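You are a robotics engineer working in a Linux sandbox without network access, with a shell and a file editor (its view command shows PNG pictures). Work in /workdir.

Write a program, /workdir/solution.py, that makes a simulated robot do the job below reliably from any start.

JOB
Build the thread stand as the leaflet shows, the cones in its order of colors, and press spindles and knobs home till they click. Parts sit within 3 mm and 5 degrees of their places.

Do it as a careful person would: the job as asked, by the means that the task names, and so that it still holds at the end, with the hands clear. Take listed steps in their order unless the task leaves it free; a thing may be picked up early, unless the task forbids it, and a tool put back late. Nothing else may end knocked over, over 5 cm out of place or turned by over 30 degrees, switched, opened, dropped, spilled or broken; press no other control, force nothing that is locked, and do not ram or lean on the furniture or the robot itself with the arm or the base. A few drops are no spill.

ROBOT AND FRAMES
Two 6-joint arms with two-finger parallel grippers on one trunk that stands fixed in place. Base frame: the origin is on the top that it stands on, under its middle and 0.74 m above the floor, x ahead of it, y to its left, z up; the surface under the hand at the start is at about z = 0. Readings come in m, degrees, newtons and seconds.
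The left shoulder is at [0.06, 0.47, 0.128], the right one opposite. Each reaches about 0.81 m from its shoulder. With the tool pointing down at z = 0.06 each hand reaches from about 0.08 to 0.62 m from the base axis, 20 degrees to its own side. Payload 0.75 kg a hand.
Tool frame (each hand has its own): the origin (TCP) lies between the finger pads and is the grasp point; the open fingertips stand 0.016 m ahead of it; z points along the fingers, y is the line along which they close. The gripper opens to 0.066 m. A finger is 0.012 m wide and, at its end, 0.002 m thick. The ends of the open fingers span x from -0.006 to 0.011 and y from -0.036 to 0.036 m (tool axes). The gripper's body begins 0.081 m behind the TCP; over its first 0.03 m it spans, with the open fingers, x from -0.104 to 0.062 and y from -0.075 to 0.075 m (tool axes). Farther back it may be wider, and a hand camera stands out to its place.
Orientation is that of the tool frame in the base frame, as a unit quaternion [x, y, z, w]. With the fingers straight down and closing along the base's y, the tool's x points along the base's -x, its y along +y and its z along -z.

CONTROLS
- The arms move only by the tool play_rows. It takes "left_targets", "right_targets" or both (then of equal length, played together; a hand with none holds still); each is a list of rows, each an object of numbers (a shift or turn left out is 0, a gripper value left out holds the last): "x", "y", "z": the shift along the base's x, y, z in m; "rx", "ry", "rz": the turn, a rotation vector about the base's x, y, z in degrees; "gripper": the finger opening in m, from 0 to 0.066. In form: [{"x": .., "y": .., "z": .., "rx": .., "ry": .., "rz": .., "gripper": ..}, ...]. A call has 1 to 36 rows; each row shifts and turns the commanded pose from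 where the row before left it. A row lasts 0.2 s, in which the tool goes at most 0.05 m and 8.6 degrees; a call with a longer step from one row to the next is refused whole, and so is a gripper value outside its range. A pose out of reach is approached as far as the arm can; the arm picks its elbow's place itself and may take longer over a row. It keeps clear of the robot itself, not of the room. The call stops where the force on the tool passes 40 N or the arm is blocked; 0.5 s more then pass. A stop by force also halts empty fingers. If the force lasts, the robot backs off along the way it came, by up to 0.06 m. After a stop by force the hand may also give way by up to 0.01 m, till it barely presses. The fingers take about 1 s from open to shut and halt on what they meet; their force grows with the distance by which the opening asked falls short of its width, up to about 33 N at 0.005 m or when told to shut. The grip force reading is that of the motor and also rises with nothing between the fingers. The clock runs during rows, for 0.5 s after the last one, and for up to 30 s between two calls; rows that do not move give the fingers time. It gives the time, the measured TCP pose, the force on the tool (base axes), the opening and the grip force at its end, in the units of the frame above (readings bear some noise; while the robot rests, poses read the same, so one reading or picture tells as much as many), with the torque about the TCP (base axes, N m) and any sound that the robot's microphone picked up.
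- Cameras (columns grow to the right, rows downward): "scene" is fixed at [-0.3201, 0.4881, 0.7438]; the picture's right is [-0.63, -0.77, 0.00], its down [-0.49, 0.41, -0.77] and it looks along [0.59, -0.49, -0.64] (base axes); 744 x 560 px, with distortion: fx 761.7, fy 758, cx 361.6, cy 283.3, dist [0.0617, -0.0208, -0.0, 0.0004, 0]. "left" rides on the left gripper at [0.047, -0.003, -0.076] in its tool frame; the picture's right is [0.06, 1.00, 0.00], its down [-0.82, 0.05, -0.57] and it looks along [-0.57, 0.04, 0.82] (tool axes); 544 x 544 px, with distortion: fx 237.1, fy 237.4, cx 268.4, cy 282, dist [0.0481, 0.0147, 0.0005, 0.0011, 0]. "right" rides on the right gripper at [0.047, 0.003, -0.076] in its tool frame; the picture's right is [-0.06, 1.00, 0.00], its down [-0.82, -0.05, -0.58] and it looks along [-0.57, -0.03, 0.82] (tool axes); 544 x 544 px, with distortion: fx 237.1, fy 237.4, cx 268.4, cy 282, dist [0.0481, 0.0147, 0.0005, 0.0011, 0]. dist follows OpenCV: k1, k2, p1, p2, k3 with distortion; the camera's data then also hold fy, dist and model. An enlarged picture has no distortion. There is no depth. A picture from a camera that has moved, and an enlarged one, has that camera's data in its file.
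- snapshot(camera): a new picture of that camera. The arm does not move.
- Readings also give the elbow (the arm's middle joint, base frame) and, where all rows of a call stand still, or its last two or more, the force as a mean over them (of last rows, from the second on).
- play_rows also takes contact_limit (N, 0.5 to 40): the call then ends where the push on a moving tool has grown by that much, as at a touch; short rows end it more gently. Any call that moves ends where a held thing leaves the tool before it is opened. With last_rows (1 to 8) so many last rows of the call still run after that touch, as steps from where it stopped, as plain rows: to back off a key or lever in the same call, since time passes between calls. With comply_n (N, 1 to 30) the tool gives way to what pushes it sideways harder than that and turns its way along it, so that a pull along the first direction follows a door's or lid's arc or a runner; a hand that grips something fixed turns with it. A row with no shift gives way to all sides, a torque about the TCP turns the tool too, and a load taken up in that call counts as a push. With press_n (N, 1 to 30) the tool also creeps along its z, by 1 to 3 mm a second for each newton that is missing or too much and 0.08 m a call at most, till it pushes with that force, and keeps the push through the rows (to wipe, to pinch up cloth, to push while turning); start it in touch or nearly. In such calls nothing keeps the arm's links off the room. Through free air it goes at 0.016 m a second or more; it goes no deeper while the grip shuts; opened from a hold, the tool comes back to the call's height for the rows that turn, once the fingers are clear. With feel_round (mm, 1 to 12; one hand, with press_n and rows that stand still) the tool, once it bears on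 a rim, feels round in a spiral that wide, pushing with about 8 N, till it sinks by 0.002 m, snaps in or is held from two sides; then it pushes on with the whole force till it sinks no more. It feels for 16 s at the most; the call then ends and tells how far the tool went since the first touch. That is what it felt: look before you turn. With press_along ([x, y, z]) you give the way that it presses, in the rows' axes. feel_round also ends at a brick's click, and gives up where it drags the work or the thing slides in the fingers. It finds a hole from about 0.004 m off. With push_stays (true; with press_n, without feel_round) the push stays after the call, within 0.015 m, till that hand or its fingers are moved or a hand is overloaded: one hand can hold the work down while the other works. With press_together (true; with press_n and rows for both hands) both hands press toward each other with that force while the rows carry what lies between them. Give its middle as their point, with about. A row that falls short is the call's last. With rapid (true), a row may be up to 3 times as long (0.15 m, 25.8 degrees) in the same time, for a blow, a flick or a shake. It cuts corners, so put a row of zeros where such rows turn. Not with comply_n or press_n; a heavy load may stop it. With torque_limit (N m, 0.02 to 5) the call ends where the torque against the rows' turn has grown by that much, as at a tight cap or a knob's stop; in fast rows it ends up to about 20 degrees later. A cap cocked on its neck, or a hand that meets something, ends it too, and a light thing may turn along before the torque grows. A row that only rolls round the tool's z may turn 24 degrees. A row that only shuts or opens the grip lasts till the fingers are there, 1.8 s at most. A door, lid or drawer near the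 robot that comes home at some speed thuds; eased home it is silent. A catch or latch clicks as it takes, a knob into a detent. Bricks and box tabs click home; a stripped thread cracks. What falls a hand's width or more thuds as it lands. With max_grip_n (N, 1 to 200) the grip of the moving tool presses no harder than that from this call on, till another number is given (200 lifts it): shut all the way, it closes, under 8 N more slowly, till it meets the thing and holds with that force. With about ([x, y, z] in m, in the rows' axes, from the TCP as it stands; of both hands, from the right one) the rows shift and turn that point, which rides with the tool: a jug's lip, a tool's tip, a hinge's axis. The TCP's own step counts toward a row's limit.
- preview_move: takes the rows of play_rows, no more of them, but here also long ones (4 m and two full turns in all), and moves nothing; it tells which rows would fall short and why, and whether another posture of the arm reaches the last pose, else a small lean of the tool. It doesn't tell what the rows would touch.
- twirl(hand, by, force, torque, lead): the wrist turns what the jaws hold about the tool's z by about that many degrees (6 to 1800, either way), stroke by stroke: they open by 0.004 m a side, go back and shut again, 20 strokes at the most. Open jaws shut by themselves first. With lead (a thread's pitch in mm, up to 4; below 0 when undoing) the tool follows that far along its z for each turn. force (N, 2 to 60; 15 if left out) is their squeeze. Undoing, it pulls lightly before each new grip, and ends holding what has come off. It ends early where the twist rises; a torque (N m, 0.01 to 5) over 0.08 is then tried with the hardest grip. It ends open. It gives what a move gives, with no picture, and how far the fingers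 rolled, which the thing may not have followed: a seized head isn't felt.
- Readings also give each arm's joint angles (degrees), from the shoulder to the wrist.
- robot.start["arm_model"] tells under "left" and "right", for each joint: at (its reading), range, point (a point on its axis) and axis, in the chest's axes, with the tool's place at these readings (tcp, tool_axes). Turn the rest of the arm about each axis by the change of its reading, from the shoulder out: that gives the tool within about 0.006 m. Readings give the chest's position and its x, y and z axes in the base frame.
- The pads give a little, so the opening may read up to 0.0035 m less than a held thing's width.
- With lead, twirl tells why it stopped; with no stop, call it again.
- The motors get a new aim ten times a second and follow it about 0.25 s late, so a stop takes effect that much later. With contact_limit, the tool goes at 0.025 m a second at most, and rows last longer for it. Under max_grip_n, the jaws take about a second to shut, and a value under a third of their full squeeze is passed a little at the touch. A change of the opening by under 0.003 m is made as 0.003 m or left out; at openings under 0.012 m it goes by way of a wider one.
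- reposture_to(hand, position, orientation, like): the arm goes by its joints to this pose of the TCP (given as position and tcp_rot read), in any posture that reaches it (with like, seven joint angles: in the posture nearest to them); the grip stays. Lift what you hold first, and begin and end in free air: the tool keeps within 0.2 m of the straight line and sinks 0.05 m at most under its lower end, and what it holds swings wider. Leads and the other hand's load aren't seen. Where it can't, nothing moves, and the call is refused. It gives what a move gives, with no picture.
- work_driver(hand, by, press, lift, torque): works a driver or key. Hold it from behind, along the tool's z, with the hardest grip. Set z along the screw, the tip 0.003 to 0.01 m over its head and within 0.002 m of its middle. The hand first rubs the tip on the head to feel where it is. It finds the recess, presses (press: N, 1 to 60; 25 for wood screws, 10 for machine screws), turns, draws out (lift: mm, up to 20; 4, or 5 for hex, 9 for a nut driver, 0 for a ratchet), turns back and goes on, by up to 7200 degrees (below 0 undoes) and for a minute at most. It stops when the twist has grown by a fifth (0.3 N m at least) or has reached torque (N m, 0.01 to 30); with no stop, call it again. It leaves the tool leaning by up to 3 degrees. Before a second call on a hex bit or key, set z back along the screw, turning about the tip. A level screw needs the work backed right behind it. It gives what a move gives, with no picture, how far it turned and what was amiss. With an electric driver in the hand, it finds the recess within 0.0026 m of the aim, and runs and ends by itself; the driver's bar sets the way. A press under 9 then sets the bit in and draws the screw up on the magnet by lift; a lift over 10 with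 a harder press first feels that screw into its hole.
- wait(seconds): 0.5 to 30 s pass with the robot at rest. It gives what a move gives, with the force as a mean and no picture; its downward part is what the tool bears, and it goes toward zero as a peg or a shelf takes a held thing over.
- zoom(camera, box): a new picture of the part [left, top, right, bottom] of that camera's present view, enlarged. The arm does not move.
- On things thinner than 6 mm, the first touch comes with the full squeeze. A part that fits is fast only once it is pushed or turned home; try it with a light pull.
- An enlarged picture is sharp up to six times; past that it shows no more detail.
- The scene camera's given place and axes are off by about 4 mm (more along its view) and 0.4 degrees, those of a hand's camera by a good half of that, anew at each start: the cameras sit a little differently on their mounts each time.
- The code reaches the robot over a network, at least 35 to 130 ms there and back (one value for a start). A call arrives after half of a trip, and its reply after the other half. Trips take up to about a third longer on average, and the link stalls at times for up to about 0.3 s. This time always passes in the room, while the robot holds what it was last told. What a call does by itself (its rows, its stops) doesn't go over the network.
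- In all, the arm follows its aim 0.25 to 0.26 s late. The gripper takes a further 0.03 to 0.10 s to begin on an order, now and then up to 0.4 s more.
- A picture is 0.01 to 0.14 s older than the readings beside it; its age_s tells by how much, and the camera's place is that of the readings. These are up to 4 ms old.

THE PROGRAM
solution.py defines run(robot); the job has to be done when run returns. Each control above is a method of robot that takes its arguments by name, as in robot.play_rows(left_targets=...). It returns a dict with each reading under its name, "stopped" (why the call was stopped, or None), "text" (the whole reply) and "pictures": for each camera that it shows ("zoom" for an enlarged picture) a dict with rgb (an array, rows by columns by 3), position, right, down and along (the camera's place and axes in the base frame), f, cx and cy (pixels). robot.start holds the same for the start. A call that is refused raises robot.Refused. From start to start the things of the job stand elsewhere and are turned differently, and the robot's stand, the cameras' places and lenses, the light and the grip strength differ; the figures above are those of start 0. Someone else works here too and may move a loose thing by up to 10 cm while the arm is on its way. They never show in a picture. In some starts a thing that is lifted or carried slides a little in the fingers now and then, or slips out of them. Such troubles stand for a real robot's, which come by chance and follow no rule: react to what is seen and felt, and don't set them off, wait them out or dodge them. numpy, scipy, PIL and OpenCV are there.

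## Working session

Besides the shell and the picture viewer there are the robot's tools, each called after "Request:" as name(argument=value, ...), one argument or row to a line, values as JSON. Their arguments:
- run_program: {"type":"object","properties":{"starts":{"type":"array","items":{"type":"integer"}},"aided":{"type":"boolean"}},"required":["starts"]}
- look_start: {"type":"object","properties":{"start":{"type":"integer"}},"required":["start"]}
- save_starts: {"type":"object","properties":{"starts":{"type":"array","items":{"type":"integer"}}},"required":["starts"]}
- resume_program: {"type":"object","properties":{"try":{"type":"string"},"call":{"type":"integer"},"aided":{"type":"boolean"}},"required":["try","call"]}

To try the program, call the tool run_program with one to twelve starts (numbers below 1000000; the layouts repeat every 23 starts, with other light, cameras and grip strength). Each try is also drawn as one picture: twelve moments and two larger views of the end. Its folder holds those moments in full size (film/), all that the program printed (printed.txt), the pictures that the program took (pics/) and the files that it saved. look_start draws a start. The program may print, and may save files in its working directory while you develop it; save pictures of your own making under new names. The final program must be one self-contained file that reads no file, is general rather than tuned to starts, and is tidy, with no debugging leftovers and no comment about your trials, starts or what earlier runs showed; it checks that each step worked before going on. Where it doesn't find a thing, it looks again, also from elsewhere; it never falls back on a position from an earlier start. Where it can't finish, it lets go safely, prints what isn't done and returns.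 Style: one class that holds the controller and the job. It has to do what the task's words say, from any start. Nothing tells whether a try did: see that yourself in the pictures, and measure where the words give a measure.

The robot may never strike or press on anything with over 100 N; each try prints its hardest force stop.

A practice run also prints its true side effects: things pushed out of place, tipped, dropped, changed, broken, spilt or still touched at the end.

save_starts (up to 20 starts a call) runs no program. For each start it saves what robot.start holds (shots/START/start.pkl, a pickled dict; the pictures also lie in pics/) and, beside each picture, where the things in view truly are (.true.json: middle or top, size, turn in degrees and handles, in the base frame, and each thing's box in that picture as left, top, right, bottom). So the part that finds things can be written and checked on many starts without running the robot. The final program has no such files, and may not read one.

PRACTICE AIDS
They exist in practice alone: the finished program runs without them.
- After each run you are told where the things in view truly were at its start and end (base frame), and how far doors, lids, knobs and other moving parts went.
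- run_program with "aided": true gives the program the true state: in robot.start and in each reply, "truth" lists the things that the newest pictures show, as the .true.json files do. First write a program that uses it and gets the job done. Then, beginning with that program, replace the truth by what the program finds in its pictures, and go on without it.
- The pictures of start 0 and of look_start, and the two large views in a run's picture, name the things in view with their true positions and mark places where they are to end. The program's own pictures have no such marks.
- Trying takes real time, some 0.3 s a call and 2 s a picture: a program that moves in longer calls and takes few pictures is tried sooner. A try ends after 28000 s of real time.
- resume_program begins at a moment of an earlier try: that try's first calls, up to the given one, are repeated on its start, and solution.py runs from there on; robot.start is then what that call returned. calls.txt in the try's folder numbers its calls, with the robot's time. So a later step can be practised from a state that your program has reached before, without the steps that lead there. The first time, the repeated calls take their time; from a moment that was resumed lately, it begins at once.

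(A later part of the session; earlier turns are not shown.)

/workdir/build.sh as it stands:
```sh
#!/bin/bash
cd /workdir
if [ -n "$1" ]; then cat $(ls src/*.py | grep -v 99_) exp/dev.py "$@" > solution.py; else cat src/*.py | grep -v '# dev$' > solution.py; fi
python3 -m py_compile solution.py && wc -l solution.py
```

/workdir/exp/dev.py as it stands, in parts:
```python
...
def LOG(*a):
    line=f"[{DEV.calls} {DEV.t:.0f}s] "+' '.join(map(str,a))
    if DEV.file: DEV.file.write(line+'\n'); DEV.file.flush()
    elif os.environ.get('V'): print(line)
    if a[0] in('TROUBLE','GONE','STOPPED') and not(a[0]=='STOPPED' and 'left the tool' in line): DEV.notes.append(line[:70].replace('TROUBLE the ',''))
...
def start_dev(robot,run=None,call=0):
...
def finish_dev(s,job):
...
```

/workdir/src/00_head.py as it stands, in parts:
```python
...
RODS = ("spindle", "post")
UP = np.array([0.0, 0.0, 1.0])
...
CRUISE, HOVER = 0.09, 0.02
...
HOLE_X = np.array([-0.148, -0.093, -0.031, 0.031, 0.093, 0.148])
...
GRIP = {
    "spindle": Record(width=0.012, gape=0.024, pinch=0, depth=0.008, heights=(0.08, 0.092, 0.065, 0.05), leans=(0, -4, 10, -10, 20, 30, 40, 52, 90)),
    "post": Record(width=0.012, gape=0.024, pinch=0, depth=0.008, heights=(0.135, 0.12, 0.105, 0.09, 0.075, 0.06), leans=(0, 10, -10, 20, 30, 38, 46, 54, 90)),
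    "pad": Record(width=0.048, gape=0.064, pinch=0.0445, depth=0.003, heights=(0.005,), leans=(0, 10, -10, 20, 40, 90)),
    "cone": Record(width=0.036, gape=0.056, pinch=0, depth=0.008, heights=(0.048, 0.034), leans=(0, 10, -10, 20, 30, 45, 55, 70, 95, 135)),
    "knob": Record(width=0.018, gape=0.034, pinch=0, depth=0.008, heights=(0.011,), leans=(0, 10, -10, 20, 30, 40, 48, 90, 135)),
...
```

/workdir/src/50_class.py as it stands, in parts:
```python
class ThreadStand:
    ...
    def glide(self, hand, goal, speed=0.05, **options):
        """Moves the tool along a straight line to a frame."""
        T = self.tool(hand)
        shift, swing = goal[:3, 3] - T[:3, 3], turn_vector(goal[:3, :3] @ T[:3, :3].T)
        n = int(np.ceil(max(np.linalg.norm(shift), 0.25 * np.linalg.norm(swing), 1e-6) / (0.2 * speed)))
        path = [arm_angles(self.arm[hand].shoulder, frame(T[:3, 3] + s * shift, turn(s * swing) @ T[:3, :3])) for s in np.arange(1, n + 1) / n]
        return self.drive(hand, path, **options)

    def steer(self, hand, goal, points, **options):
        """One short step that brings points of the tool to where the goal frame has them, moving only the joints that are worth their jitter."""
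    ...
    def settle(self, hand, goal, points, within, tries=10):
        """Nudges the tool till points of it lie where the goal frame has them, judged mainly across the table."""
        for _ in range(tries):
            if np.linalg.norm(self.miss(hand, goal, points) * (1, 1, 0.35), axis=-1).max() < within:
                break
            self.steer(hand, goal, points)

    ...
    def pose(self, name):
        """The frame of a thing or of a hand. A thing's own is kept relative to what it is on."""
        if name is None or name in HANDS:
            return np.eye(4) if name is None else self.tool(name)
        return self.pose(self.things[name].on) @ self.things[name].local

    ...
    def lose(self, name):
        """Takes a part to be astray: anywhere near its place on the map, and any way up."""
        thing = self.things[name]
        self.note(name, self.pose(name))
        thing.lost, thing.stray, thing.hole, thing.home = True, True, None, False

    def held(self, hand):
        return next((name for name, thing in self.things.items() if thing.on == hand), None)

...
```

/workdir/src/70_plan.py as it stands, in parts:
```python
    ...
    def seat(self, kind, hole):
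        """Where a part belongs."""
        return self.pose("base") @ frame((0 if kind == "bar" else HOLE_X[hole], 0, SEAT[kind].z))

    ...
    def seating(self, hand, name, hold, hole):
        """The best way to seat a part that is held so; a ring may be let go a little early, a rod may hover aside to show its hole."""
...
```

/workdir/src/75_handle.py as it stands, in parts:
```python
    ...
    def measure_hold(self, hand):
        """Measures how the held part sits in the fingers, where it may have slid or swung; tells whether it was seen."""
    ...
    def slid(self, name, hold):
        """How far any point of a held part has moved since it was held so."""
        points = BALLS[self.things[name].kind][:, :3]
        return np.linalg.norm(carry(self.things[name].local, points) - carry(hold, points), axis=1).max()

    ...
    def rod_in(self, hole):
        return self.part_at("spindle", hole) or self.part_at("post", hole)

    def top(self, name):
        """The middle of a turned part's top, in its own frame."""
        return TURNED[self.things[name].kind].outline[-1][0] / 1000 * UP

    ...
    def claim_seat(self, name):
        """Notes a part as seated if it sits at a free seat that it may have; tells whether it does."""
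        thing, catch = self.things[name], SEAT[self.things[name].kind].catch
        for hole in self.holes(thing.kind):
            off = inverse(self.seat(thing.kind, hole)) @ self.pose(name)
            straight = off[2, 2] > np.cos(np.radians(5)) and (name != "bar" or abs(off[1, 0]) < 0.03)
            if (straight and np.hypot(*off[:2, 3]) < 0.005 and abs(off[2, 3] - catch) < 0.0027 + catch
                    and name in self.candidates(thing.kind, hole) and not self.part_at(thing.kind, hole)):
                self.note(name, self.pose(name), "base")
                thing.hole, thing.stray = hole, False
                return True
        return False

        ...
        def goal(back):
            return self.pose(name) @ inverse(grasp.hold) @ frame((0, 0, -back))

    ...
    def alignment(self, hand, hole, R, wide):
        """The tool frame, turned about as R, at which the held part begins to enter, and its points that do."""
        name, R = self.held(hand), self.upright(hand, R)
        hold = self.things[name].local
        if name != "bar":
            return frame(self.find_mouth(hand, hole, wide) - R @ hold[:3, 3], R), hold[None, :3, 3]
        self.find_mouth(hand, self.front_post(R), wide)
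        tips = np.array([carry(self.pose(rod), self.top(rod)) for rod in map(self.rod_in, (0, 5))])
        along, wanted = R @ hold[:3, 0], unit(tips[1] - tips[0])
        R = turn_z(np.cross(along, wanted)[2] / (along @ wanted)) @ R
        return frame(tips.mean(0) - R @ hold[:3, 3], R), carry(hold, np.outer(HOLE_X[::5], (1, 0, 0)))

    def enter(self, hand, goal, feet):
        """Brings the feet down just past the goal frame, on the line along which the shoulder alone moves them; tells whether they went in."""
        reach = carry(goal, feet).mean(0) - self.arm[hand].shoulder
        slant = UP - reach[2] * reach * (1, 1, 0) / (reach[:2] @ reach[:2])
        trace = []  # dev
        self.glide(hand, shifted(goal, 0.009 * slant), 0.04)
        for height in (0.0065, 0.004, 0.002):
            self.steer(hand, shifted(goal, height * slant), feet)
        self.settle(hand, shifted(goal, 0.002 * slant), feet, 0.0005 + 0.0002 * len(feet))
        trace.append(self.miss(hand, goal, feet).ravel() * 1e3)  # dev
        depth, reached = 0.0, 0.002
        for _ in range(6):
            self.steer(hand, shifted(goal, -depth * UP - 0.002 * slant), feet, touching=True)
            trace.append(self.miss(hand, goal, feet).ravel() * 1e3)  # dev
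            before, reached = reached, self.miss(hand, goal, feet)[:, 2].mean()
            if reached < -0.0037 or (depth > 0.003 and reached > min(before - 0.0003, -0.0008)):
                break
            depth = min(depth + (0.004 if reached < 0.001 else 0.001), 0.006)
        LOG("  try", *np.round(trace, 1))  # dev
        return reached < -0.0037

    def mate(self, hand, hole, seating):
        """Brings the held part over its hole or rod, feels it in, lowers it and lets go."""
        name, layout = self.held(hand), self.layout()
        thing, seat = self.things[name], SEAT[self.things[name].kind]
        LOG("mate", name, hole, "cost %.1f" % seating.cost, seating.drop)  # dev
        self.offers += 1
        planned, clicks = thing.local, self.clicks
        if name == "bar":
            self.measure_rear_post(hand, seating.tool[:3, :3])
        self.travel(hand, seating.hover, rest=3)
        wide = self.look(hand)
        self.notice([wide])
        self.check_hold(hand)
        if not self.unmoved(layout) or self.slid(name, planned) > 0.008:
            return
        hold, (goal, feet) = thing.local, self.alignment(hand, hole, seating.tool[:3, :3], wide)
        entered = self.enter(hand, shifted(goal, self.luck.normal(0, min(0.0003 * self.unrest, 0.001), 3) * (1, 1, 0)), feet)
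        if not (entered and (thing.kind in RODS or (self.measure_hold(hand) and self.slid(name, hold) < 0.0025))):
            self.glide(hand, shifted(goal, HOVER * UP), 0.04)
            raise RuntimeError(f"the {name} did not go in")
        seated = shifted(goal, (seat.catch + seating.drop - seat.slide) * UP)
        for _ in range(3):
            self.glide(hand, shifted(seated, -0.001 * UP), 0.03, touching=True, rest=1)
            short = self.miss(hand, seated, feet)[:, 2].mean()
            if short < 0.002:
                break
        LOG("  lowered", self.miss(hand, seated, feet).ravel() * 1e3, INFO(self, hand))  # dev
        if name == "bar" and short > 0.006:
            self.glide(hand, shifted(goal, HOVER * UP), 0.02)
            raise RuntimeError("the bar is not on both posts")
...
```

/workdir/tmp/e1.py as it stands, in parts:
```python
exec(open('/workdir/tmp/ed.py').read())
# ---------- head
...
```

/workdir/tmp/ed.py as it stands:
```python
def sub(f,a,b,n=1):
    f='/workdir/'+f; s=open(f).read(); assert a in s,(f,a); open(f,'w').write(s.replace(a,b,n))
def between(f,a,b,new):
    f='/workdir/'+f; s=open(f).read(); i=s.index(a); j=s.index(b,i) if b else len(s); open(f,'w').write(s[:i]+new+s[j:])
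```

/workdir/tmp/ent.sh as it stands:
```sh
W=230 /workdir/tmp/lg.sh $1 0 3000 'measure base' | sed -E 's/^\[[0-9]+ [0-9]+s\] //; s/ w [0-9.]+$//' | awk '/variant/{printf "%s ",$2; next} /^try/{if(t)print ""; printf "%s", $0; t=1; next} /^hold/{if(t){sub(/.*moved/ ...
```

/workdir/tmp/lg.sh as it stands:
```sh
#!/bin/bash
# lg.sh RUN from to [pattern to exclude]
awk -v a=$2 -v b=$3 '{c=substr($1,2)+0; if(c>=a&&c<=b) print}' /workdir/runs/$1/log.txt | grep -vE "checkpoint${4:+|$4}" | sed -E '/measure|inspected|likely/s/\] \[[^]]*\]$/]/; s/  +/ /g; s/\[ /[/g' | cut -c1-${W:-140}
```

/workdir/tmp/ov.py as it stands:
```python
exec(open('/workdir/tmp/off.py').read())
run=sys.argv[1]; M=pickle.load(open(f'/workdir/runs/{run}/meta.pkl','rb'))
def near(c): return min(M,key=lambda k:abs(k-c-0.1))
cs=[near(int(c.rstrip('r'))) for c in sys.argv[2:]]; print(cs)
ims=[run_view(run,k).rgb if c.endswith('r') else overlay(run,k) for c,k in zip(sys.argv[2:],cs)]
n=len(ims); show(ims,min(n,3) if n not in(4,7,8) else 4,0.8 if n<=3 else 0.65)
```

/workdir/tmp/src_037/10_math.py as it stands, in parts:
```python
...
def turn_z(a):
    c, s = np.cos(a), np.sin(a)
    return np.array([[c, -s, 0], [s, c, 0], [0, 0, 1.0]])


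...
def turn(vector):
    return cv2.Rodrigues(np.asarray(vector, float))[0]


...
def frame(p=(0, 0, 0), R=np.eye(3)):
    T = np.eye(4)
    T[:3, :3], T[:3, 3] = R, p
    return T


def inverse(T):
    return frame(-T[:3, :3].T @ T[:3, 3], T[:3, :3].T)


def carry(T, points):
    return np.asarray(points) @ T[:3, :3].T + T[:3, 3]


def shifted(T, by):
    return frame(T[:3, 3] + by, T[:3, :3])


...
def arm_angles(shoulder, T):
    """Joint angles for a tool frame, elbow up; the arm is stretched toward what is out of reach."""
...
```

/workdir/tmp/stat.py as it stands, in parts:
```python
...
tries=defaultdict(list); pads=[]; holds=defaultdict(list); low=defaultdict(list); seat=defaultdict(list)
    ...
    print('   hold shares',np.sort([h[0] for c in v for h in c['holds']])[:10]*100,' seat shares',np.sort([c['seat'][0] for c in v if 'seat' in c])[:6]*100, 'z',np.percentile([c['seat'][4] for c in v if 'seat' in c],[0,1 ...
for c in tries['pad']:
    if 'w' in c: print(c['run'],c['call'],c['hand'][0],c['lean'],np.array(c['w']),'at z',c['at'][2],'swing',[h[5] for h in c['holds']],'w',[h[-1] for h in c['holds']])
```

```bash
cd /workdir && bash tmp/ent.sh 049_start67 | cut -c1-150; echo "RUN,CALL,HOLE,N='045_start50',241,1,20" > exp/p.py; ./build.sh exp/ent.py exp/p.py
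```

```text
old [1. -1.2 3.5] [2.1 -1.4 0.2] [0.2 0.1 -5.1] ||  [-0.23 0.13 0.08] [0.16 -0.1 -0.06]
arc [0.3 -0.5 1.4] [0.6 -0.9 0.7] [0.8 -0. -3.6] [0. -0.3 -6.5] ||  [0.67 0.53 -0.84] [0.24 -0.36 -0.09]
old [0. -0.1 2.3] [0.4 -0.9 0.5] [1.5 -2. 0.2] ||  [-1.5 -0.23 1.11] [0.42 0.14 -0.15]
arc [0.2 -0.3 2. ] [-0.6 -0.1 -1.5] [-0.1 0.7 -7.9] ||  [-1.85 0.18 0.58] [1.41 -0.14 -0.48]
old [0. 0.2 1.6] [0.7 -1.1 -1.1] [0.1 -0.4 -6.1] ||  [-1.03 -0.08 0.24] [0.83 0.05 -0.26]
arc [0.2 -0.6 2.3] [-0.4 1. -1.6] [0.6 0.3 -5.6] ||  [-0.78 -0.43 0.42] [0.47 0.31 -0.14]
old [0.5 0.7 1.5] [-0.3 2.5 -0.2] [-0.7 1.9 -6.5] ||  [0.13 0.08 -1.03] [0.94 -0.02 -0.27]
arc [0.5 0.1 1.4] ... [0.5 -0.9 1. ] [1.2 -2.9 1.1] ||  [-0.09 -0.05 0.84] [-0.85 0.05 0.25]
old [0.3 -0. 1.7] [0.7 -1. -0. ] [0.3 -1.6 -3.8] ||  [1.28 0.39 -0.44] [-0.93 -0.34 0.29]
arc [0.3 -0.4 1.1] [0.2 -0.7 -1.4] [0.2 0.6 -6.1] ||  [1.39 -0.13 -0.97] [-0.47 0.13 0.15]
old [-0.4 -0.9 2.7] ... [0.1 0.8 0.5] [-0.1 1. -4. ] ||  [-0.42 -0.11 0.77] [-0.36 0.06 0.12]
arc [0.1 -0.2 3.8] [-0.2 1.2 -2.1] [0.3 0.7 -7.2] ||  [0.52 0.49 -0.92] [0.37 -0.32 -0.12]
old [-0.3 -0. 1.2] [-0.3 -1. 0.8] [0.3 -0.7 0.8] ||  [1.43 -0.03 -0.96] [-0.61 0.02 0.2 ]
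arc [0.6 0.1 2.8] ... [0.7 -2.2 0.5] [1.1 -3. 0.5] ||  [-1.81 -0.79 1.71] [0.14 0.54 -0.05]
old [0.1 -0.2 2.8] ... [-0.9 -0.1 -0.9] [0.8 -1.5 -4.9] ||  [1.12 0.21 -0.35] [-0.87 -0.15 0.3 ]
arc [0.6 -0.8 2.5] [0.7 -1.1 0.1] [0.3 -1.1 -3.7] [0.3 -0. -9.7] ||  [-1.72 0.04 0.58] [1.29 -0.03 -0.44]
old [-0.1 0.2 2.6] [0.8 -0.7 1.6] [0.3 -0.2 -2.2] [-0.4 1.2 -6.6] ||  [-1.59 0.01 0.45] [1.23 -0.01 -0.38]
arc [0.2 0.1 1.5] [0.1 0.1 -2. ] [0.5 -1.1 -2.3] [0.2 -0.4 -10.1] ||  [0.32 0.07 -0.2 ] [-0.19 -0.04 0.06]
old [0. 0. 3.3] [0.4 -0.9 0.9] [-0.9 1.2 -4.7] ||  [-1.63 -0.34 0.56] [1.17 0.24 -0.34]
arc [0.9 -1. 1.1] [-0.9 -0.1 -0.9] [0.1 0.3 -4. ] ||  [-0.62 0.38 0.19] [0.45 -0.29 -0.13]
old [0.3 -1. 2.1] [-0.1 -0.4 -0.6] [0.4 -0.2 -3.7] [0.2 0.5 -5.7] ||  [0.13 0.06 -0.9 ] [0.75 -0. -0.2 ]
arc [0.2 -0.7 0.7] ... [2.3 -3.8 0.8] [2.2 -3.9 0.8] ||  [-1.67 -0.23 1.19] [0.48 0.13 -0.12]
old [0. -0.9 3. ] [0.7 0.4 -2.4] [-0.3 1.2 -8.2] ||  [-2.35 -0.53 0.67] [1.69 0.4 -0.39]
arc [0.1 -0.1 2.8] [-0.1 -0.2 -2.2] [-0.3 -0.3 -5. ] ||  [-0.14 0.56 0.04] [0.1 -0.41 -0.02]
old [0.4 -0.4 1.3] [0.6 -1.5 -0.5] [0.3 -0.9 -4.4] ||  [1.22 0.37 -0.58] [-0.69 -0.31 0.15]
arc [-0. -0.2 1.3] [-0.3 0.4 -1.8] [0.2 -0. -3.8] ||  [-4.11 0.31 1.77] [2.16 -0.1 -0.45]
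old [0.4 -0.5 2.7] [-0.3 -0.2 -0.8] [0.2 -0.5 -0.8] ||  [2.78 -0.63 -1.03] [-1.49 0.39 0.3 ]
arc [-0.2 -0.7 1.9] [-0.5 -0.3 -1.5] [0.5 0.3 -4.3]
2077 solution.py
```

Request:
resume_program(
  try="045_start50",
  call=241,
)

```text
start 50: the program ran to its end; ended at 523 s after 91 calls; force stops 0; side effects: none; picture: runs/050_start50/film.png
truly, at the start (base frame, m): thread stand base middle [0.218, -0.045, 0.011], turned -91.0 degrees; felt pad middle [0.347, -0.198, 0.005], turned -61.0 degrees; embroidery cone middle [0.578, -0.285, 0.035], turned 26.0 degrees; felt pad middle [0.1, -0.337, 0.005], turned 117.0 degrees; embroidery cone middle [0.381, 0.09, 0.035], turned -100.0 degrees; felt pad middle [0.261, -0.271, 0.005], turned 56.0 degrees; embroidery cone middle [0.458, -0.337, 0.035], turned -175.0 degrees; felt pad middle [0.28, -0.359, 0.005], turned -99.0 degrees; embroidery cone middle [0.338, 0.19, 0.035], turned -140.0 degrees; thread guide bar middle [0.462, 0.023, 0.017], turned -97.0 degrees; guide post middle [0.25, 0.288, 0.091], turned -92.0 degrees; guide post middle [0.247, 0.198, 0.091], turned -92.0 degrees; spindle middle [0.206, 0.289, 0.053], turned -92.0 degrees; spindle middle [0.204, 0.244, 0.053], turned -92.0 degrees; spindle middle [0.203, 0.199, 0.053], turned -92.0 degrees; spindle middle [0.248, 0.243, 0.053], turned -92.0 degrees
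truly, at the end (base frame, m): thread stand base middle [0.218, -0.045, 0.011], turned -91.0 degrees; felt pad middle [0.347, -0.198, 0.005], turned -61.0 degrees; embroidery cone middle [0.578, -0.285, 0.035], turned 26.0 degrees; felt pad middle [0.1, -0.337, 0.005], turned 117.0 degrees; embroidery cone middle [0.381, 0.09, 0.035], turned -100.0 degrees; felt pad middle [0.261, -0.271, 0.005], turned 56.0 degrees; embroidery cone middle [0.458, -0.337, 0.035], turned -175.0 degrees; felt pad middle [0.126, 0.111, 0.005], turned 32.0 degrees; embroidery cone middle [0.338, 0.19, 0.035], turned -140.0 degrees; thread guide bar middle [0.462, 0.023, 0.017], turned -97.0 degrees; guide post middle [0.249, 0.288, 0.091], turned -92.0 degrees; guide post middle [0.247, 0.198, 0.091], turned -92.0 degrees; spindle middle [0.223, -0.138, 0.054], turned -124.0 degrees; spindle middle [0.223, -0.076, 0.054], turned -131.0 degrees; spindle middle [0.224, -0.014, 0.054], turned -167.0 degrees; spindle middle [0.225, 0.048, 0.054], turned -93.0 degrees

GAVE UP: the pad 2 is not seen in the fingers calls 332 cpu 13
```

```bash
cd /workdir && bash tmp/ent.sh 050_start50 | cut -c1-170
```

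```text
old [0.2 -0. 3.3] [0.4 -1.1 -2.1] [0.7 0.2 -4.6] ||  [-0.28 -0.01 -0.08] [1.12 -0.14 0.03]
arc [0. 0.4 2. ] [0.1 0.2 -0.3] [-0.8 -1.2 -3.9] ||  [0.03 -0.01 0.01] [0.15 0.03 0.01]
old [0.1 -0.2 3. ] [0.4 1.4 0.9] [0.2 1.4 -3.2] [-1.7 2.9 -7.1] || hold pad 2 unseen
arc [-0.2 -0.2 0.6] ... [-0.3 1.6 -3. ] [-0.9 0.9 -7.8] ||  [-2.2 -1.55 -2.43] [5.63 -0.1 1.28]
old [0.2 0.6 2.7] [-0.2 0.3 -0.4] [-0.6 -1. -7.5] || hold pad 2 unseen
```

```bash
cd /workdir && W=150 tmp/lg.sh 050_start50 270 340 'measure' | head -30; c=$(grep unseen runs/050_start50/log.txt | sed 's/^\[//; s/ .*//' | tr '\n' ' '); python3 tmp/ov.py 050_start50 $c
```

```text
[273 450s] try [0. 0.4 2. ] [0.1 0.2 -0.3] [-0.8 -1.2 -3.9]
[274 450s] hold pad 2 0.72 79 moved [0.03 -0.01 0.01] [0.15 0.03 0.01] w 44.7
[278 455s] hold pad 2 0.68 73 moved [0.05 0.05 -0.14] [-0.43 -0.19 -0.01] w 44.7
[279 455s] variant old
[295 475s] STOPPED stopped in row 3 (right hand): the held thing left the tool; the comma
[295 475s] try [0.1 -0.2 3. ] [0.4 1.4 0.9] [0.2 1.4 -3.2] [-1.7 2.9 -7.1]
[296 475s] hold pad 2 unseen
[300 481s] hold pad 2 0.35 39 moved [-3.3 0.83 -4.28] [7.98 -0.53 0.83] w 44.7
[301 481s] variant arc
[315 500s] try [-0.2 -0.2 0.6] [0. 1.2 1. ] [-0.1 0.4 -1. ] [-0.3 1.6 -3. ] [-0.9 0.9 -7.8]
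[316 500s] hold pad 2 0.32 36 moved [-2.2 -1.55 -2.43] [5.63 -0.1 1.28] w 44.5
[320 508s] hold pad 2 0.41 45 moved [1.61 -0.47 -1.08] [-0.23 0.47 -0.07] w 44.5
[321 508s] variant old
[327 518s] try [0.2 0.6 2.7] [-0.2 0.3 -0.4] [-0.6 -1. -7.5]
[328 518s] hold pad 2 unseen
[332 523s] hold pad 2 unseen
[332 523s] GAVE UP: the pad 2 is not seen in the fingers
[296, 328, 332]
```

View /workdir/tmp/m.png

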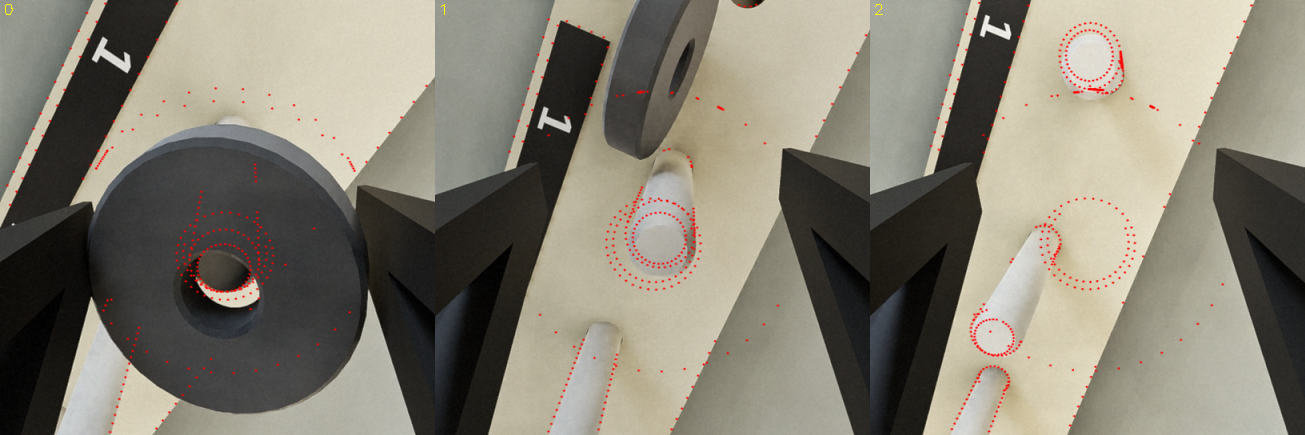

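```bash
cd /workdir && python3 - <<'E'
exec(open('tmp/ed.py').read())
between('src/75_handle.py','    def enter(self','    def mate(self','''    def enter(self, hand, goal, feet):
        """Brings the feet down just past the goal frame, on the arc along which the shoulder alone moves them; tells whether they went in."""
        thing, shoulder = self.things[self.held(hand)], self.arm[hand].shoulder
        hold, reach, axis = thing.local, carry(goal, feet).mean(0) - shoulder, turn_z(arm_angles(shoulder, goal)[0])[:, 1]
        stride, deepest = 0.002 if GRIP[thing.kind].pinch else 0.004, 0.008 * np.clip(reach[:2] @ reach[:2] / 0.22, 1, 1.8)

        def swung(height):
            return frame(shoulder, turn(axis * height / np.cross(axis, reach)[2])) @ frame(-shoulder) @ goal

        self.glide(hand, swung(0.009), 0.04)
        for height in (0.0065, 0.004, 0.002):
            self.steer(hand, swung(height), feet)
        astray, lag = True, 0.0
        trace = []  # dev
        for _ in range(9):
            if astray:
                self.settle(hand, swung(0.002), feet, 0.0005 + 0.0002 * len(feet))
                trace.append(self.miss(hand, goal, feet).ravel() * 1e3)  # dev
                depth = reached = 0.002
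            self.steer(hand, swung(-depth), feet, touching=True)
            miss = self.miss(hand, goal, feet)
            trace.append(miss.ravel() * 1e3)  # dev
            before, reached = reached, miss[:, 2].mean()
            if reached < -0.0015 and thing.kind not in RODS:
                lag = (carry(thing.local @ inverse(hold), feet) - feet) @ goal[2, :3] if self.measure_hold(hand) else np.inf
            entered = reached < -0.0037 and (miss[:, 2] + lag).max() < -0.0025
            if entered or np.max(lag) > 0.002 or (depth >= deepest and reached > before - 0.0003):
                break
            astray = reached > -0.001 and np.hypot(*miss[:, :2].T).max() > 0.0013
            depth = min(depth + (stride if reached < 0.001 else 0.002), deepest)
        LOG("  try", *np.round(trace, 1), "lag", np.round(lag * 1e3, 1))  # dev
        return entered

''')
sub('src/75_handle.py','''        entered = self.enter(hand, shifted(goal, self.luck.normal(0, min(0.0003 * self.unrest, 0.001), 3) * (1, 1, 0)), feet)
        if not (entered and (thing.kind in RODS or (self.measure_hold(hand) and self.slid(name, hold) < 0.0025))):
            self.glide(hand, shifted(goal, HOVER * UP), 0.04)
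            raise RuntimeError(f"the {name} did not go in")
        seated = shifted(goal, (seat.catch + seating.drop - seat.slide) * UP)
''','''        if not self.enter(hand, shifted(goal, self.luck.normal(0, min(0.0003 * self.unrest, 0.001), 3) * (1, 1, 0)), feet):
            self.glide(hand, shifted(goal, HOVER * UP), 0.04)
            raise RuntimeError(f"the {name} did not go in")
        seated = shifted(goal, goal[:3, :3] @ (hold - thing.local)[:3, 3] + (seat.catch + seating.drop - seat.slide) * UP)
''')
sub('src/75_handle.py','''off[2, 2] > np.cos(np.radians(5)) and''','''off[2, 2] > np.cos(np.radians(1.3 if thing.kind == "post" else 5)) and''')
sub('src/75_handle.py','''        tips = np.array([carry(self.pose(rod), self.top(rod)) for rod in map(self.rod_in, (0, 5))])
''','''        posts = [self.rod_in(hole) for hole in (0, 5)]
        tips = np.array([carry(self.pose(post), self.top(post)) for post in posts])
        if abs(np.linalg.norm(tips[1] - tips[0]) - np.ptp(HOLE_X)) > 0.0045:
            self.lose(min(posts, key=lambda post: self.pose(post)[2, 2]))
            raise RuntimeError("a post leans too far for the bar")
''')
sub('tmp/stat.py',"for c in tries['pad']:","for c in tries['pad'] if 0 else ():")
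E
ls runs/045_start68/state_* | sed 's/.*state_//;s/.pkl//' | sort -n | tr '\n' ' '; cat > exp/j1.py <<'E'
def run(robot):
    s=start_dev(robot,'045_start68',636)
    finish_dev(s,s.build)
E
./build.sh exp/j1.py
```

```text
52 76 85 103 112 135 148 162 170 185 197 212 224 234 248 265 281 298 322 341 356 369 387 405 408 424 441 454 477 488 507 519 535 544 559 570 585 609 616 636 651 665 692 697 705 714 727 746 767 780 797 810 825 840 854 2035 solution.py
```

Request:
resume_program(
  try="045_start68",
  call=636,
)

```text
start 68: the program ran to its end; ended at 1277 s after 184 calls; force stops 0; side effects: none; picture: runs/051_start68/film.png
truly, at the start (base frame, m): thread stand base middle [0.196, 0.039, 0.011], turned 117.0 degrees; felt pad middle [0.286, -0.424, 0.005], turned 7.0 degrees; embroidery cone middle [0.379, 0.067, 0.035], turned 136.0 degrees; felt pad middle [0.129, -0.297, 0.005], turned 38.0 degrees; embroidery cone middle [0.406, 0.279, 0.035], turned 120.0 degrees; felt pad middle [0.297, -0.34, 0.005], turned -60.0 degrees; embroidery cone middle [0.094, -0.174, 0.035], turned 75.0 degrees; felt pad middle [0.426, -0.211, 0.005], turned -119.0 degrees; embroidery cone middle [0.122, 0.309, 0.035], turned -76.0 degrees; thread guide bar middle [0.454, 0.001, 0.017], turned -88.0 degrees; guide post middle [0.299, 0.354, 0.091], turned -73.0 degrees; guide post middle [0.326, 0.268, 0.091], turned -73.0 degrees; spindle middle [0.257, 0.34, 0.053], turned -73.0 degrees; spindle middle [0.27, 0.297, 0.053], turned -73.0 degrees; spindle middle [0.284, 0.254, 0.053], turned -73.0 degrees; spindle middle [0.312, 0.311, 0.053], turned -73.0 degrees
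truly, at the end (base frame, m): thread stand base middle [0.196, 0.039, 0.011], turned 117.0 degrees; felt pad middle [0.204, 0.009, 0.026], turned 80.0 degrees; embroidery cone middle [0.232, -0.047, 0.066], turned 108.0 degrees; felt pad middle [0.233, -0.047, 0.026], turned 118.0 degrees; embroidery cone middle [0.205, 0.008, 0.066], turned 93.0 degrees; felt pad middle [0.176, 0.064, 0.026], turned -179.0 degrees; embroidery cone middle [0.176, 0.065, 0.066], turned 84.0 degrees; felt pad middle [0.149, 0.118, 0.026], turned 132.0 degrees; embroidery cone middle [0.147, 0.119, 0.066], turned -83.0 degrees; thread guide bar middle [0.191, 0.035, 0.161], turned -63.0 degrees; guide post middle [0.258, -0.096, 0.092], turned -113.0 degrees; guide post middle [0.123, 0.168, 0.092], turned -111.0 degrees; spindle middle [0.232, -0.047, 0.054], turned -130.0 degrees; spindle middle [0.176, 0.064, 0.054], turned 14.0 degrees; spindle middle [0.204, 0.008, 0.054], turned -165.0 degrees; spindle middle [0.148, 0.119, 0.054], turned -100.0 degrees

finished calls 820 cpu 42
```

```bash
cd /workdir && W=190 tmp/lg.sh 051_start68 630 760 'likely|measure base' | head -50
```

```text
[639 989s] inspected post 1 1 0.3 [124.17 167.47 102.7 ]
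[640 989s] inspected post 1 1 0.38 [135.3 175.27 114.03]
[641 989s] inspected post 1 1 0.4 [149.39 66.63 81.21]
[642 989s] inspected post 1 1 0.42 [242.78 237. 81.32]
[645 998s] inspected post 1 2 0.22 [242.72 236.97 81.45]
[648 1004s] inspected post 1 1 0.57 [124.51 165.59 93.21]
[649 1004s] inspected post 1 1 0.44 [84.67 166.21 109.21]
[650 1004s] inspected post 1 1 0.35 [120.04 95.83 52.99]
[651 1004s] inspected post 1 1 0.33 [149.86 51.92 24.39]
[654 1014s] inspected post 1 2 0.7 [124.97 165.69 92.2 ]
[657 1020s] inspected post 1 3 0.66 [124.91 165.72 92.21]
[657 1020s] pick post 1 left lean 0 cost 0.0 gape 0.024 [0. 0. 40.]
[659 1030s] measure post 1 0.73 115 [0.11 0.05 0.23] [0.75 -2.44]
[662 1034s] at grasp [-0.27 0.28 0.71]
[663 1035s] width 10.6 33.3
[665 1037s] hold post 1 0.77 99 moved [0.16 -0.73 -0.21] [0.22 0.22 0. ] w 10.6
[665 1037s] mate post 1 5 cost 0.0 0
[668 1040s] hold post 1 0.74 96 moved [0.03 -0.03 -0.12] [0.02 0.01 0. ] w 10.6
[677 1051s] try [-0.3 -0.9 2.7] [-0.5 0.7 -1.8] [-1. 2.4 -6.2] lag 0.0
[678 1052s] lowered [-0.3 0.52 1.4 ] F[1.8 -6.3 3.4] w10.6 stop=None
[681 1056s] measure post 1 0.84 134 [0.2 -0.09 1.14] [0.1 0.2]
[681 1056s] pick bar left lean 20 cost 1.0 gape 0.04 [0. 0. 40.]
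[683 1062s] measure bar 0.91 184 [-1.36 -1.8 -2.15] [0.01 -0.07]
[686 1065s] measure bar 0.83 161 [-0.42 0.11 -0.42] [0.02 -0.01]
[692 1072s] at grasp [-0.21 -0.74 -1.02]
[693 1073s] width 21.1 33.4
[695 1076s] hold bar 0.84 151 moved [-0.08 -0.38 0.24] [-0.01 0.16 0. ] w 21.1
[695 1076s] mate bar 0 cost 0.0 0
[698 1083s] measure post 1 0.57 64 [0.06 -0.05 0.2 ] [0.19 0.04]
[701 1086s] hold bar 0.86 154 moved [0.03 -0.01 -0.02] [0.01 0.16 -0. ] w 21.1
[702 1086s] measure post 2 0.43 46 [0.16 0.08 0.17] [0.19 0.08]
[713 1100s] hold bar 0.85 153 moved [-0.02 -0.02 0.03] [0.04 0.11 -0.01] w 21.1
[713 1100s] try [0.4 0.3 1.5 0.6 0.4 2.3] [-0.6 -0.9 -1.6 -0.3 -0.7 0.3] [-0. 0.7 -10.8 0.2 0.7 -2.9] lag [0.1 -0.1]
[714 1102s] lowered [-0.01 -0.79 0.82 -0.58 -1.08 -0.09] F[2.8 -9.6 2.6] w21.1 stop=None
[717 1105s] measure bar 0.89 170 [0.53 0.09 0.38] [0.04 0.02]
[717 1105s] pick knob 2 right lean 0 cost 5.6 stop [110. -60. 0.] [0. 0. 1.] gape 0.034 [0. 0. 40.]
[720 1123s] measure knob 2 0.88 99 [-0.31 -0.67 0.55] [-0.06 -0.01]
[723 1126s] measure knob 2 0.86 98 [0.15 -0.12 0.56] [-0.11 -0.01]
[726 1129s] at grasp [0.04 -0.32 -0.41]
[727 1130s] width 16.299999999999997 33.1
[729 1133s] hold knob 2 0.77 48 moved [-0. 0.24 0.16] [0.32 0.12 0. ] w 16.3
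[729 1133s] set down knob 2 [110. -60. 0.] [0. 0. 1.]
[732 1139s] hold knob 2 0.81 50 moved [-0.01 -0. 0.01] [0. 0.01 -0. ] w 16.3
[734 1143s] down at [109.98 -60.36 -0.33]
[737 1146s] measure knob 2 0.87 99 [-0.57 -0.76 -0.63] [-0.13 0.25]
[737 1146s] pick knob 2 left lean 0 cost 2.6 gape 0.034 [0. 0. 40.]
[740 1165s] measure knob 2 0.87 99 [-0.25 0.84 1.06] [-0.05 0.23]
[743 1168s] measure knob 2 0.79 90 [-0.44 -0.38 0.01] [-0.01 0.24]
[747 1172s] at grasp [0.06 -0.03 0.31]
[748 1174s] width 16.299999999999997 33.2
```

```bash
cd /workdir && cat build.sh && ls src exp tmp && wc -l src/*
```

```text
#!/bin/bash
cd /workdir
if [ -n "$1" ]; then cat $(ls src/*.py | grep -v 99_) exp/dev.py "$@" > solution.py; else cat src/*.py | grep -v '# dev$' > solution.py; fi
python3 -m py_compile solution.py && wc -l solution.py
exp:
core.py
dev.py
drop.py
e1.py
e2.py
e3.py
e4.py
ent.py
fi.py
full.py
inj.py
j1.py
j2.py
j3.py
kin.py
p.py
t1.py
t2.py
t3.py
t4.py
t5.py
t6.py
t7.py
t8.py

src:
00_head.py
10_math.py
20_shapes.py
30_vision.py
40_spot.py
45_stray.py
50_class.py
60_find.py
70_plan.py
75_handle.py
80_job.py
99_run.py

tmp:
30_old.py
a.png
a.py
an1.py
an2.py
an3.py
an4.py
an5.py
b.png
basefit.py
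chk.py
dims.py
dims2.py
dv.py
e1.py
ed.py
ent.sh
ev.py
geo.py
h1.py
h2.py
h3.py
h4.py
h5.py
h6.py
kin.py
lg.sh
m.png
m0.png
m1.png
m2.png
m3.png
mont.py
off.py
ov.py
ov2.py
ov3.py
p1.txt
p2.txt
planall.py
plansp.py
plot.py
rack.py
src_037
src_v1
st.py
st2.py
st3.py
stat.py
t_post.py
t_tilt.py
t_z.py
t_z2.py
truth.py
    99 src/00_head.py
   124 src/10_math.py
   101 src/20_shapes.py
   184 src/30_vision.py
    84 src/40_spot.py
   118 src/45_stray.py
   395 src/50_class.py
   198 src/60_find.py
   186 src/70_plan.py
   337 src/75_handle.py
   123 src/80_job.py
     4 src/99_run.py
  1953 total
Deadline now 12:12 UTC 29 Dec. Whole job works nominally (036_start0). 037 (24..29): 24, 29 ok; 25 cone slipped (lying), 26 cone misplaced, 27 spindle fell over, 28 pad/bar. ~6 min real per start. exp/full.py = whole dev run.
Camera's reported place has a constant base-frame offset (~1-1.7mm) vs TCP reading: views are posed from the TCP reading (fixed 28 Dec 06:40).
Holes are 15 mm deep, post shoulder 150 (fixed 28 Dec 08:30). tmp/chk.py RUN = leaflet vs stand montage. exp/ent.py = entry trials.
```

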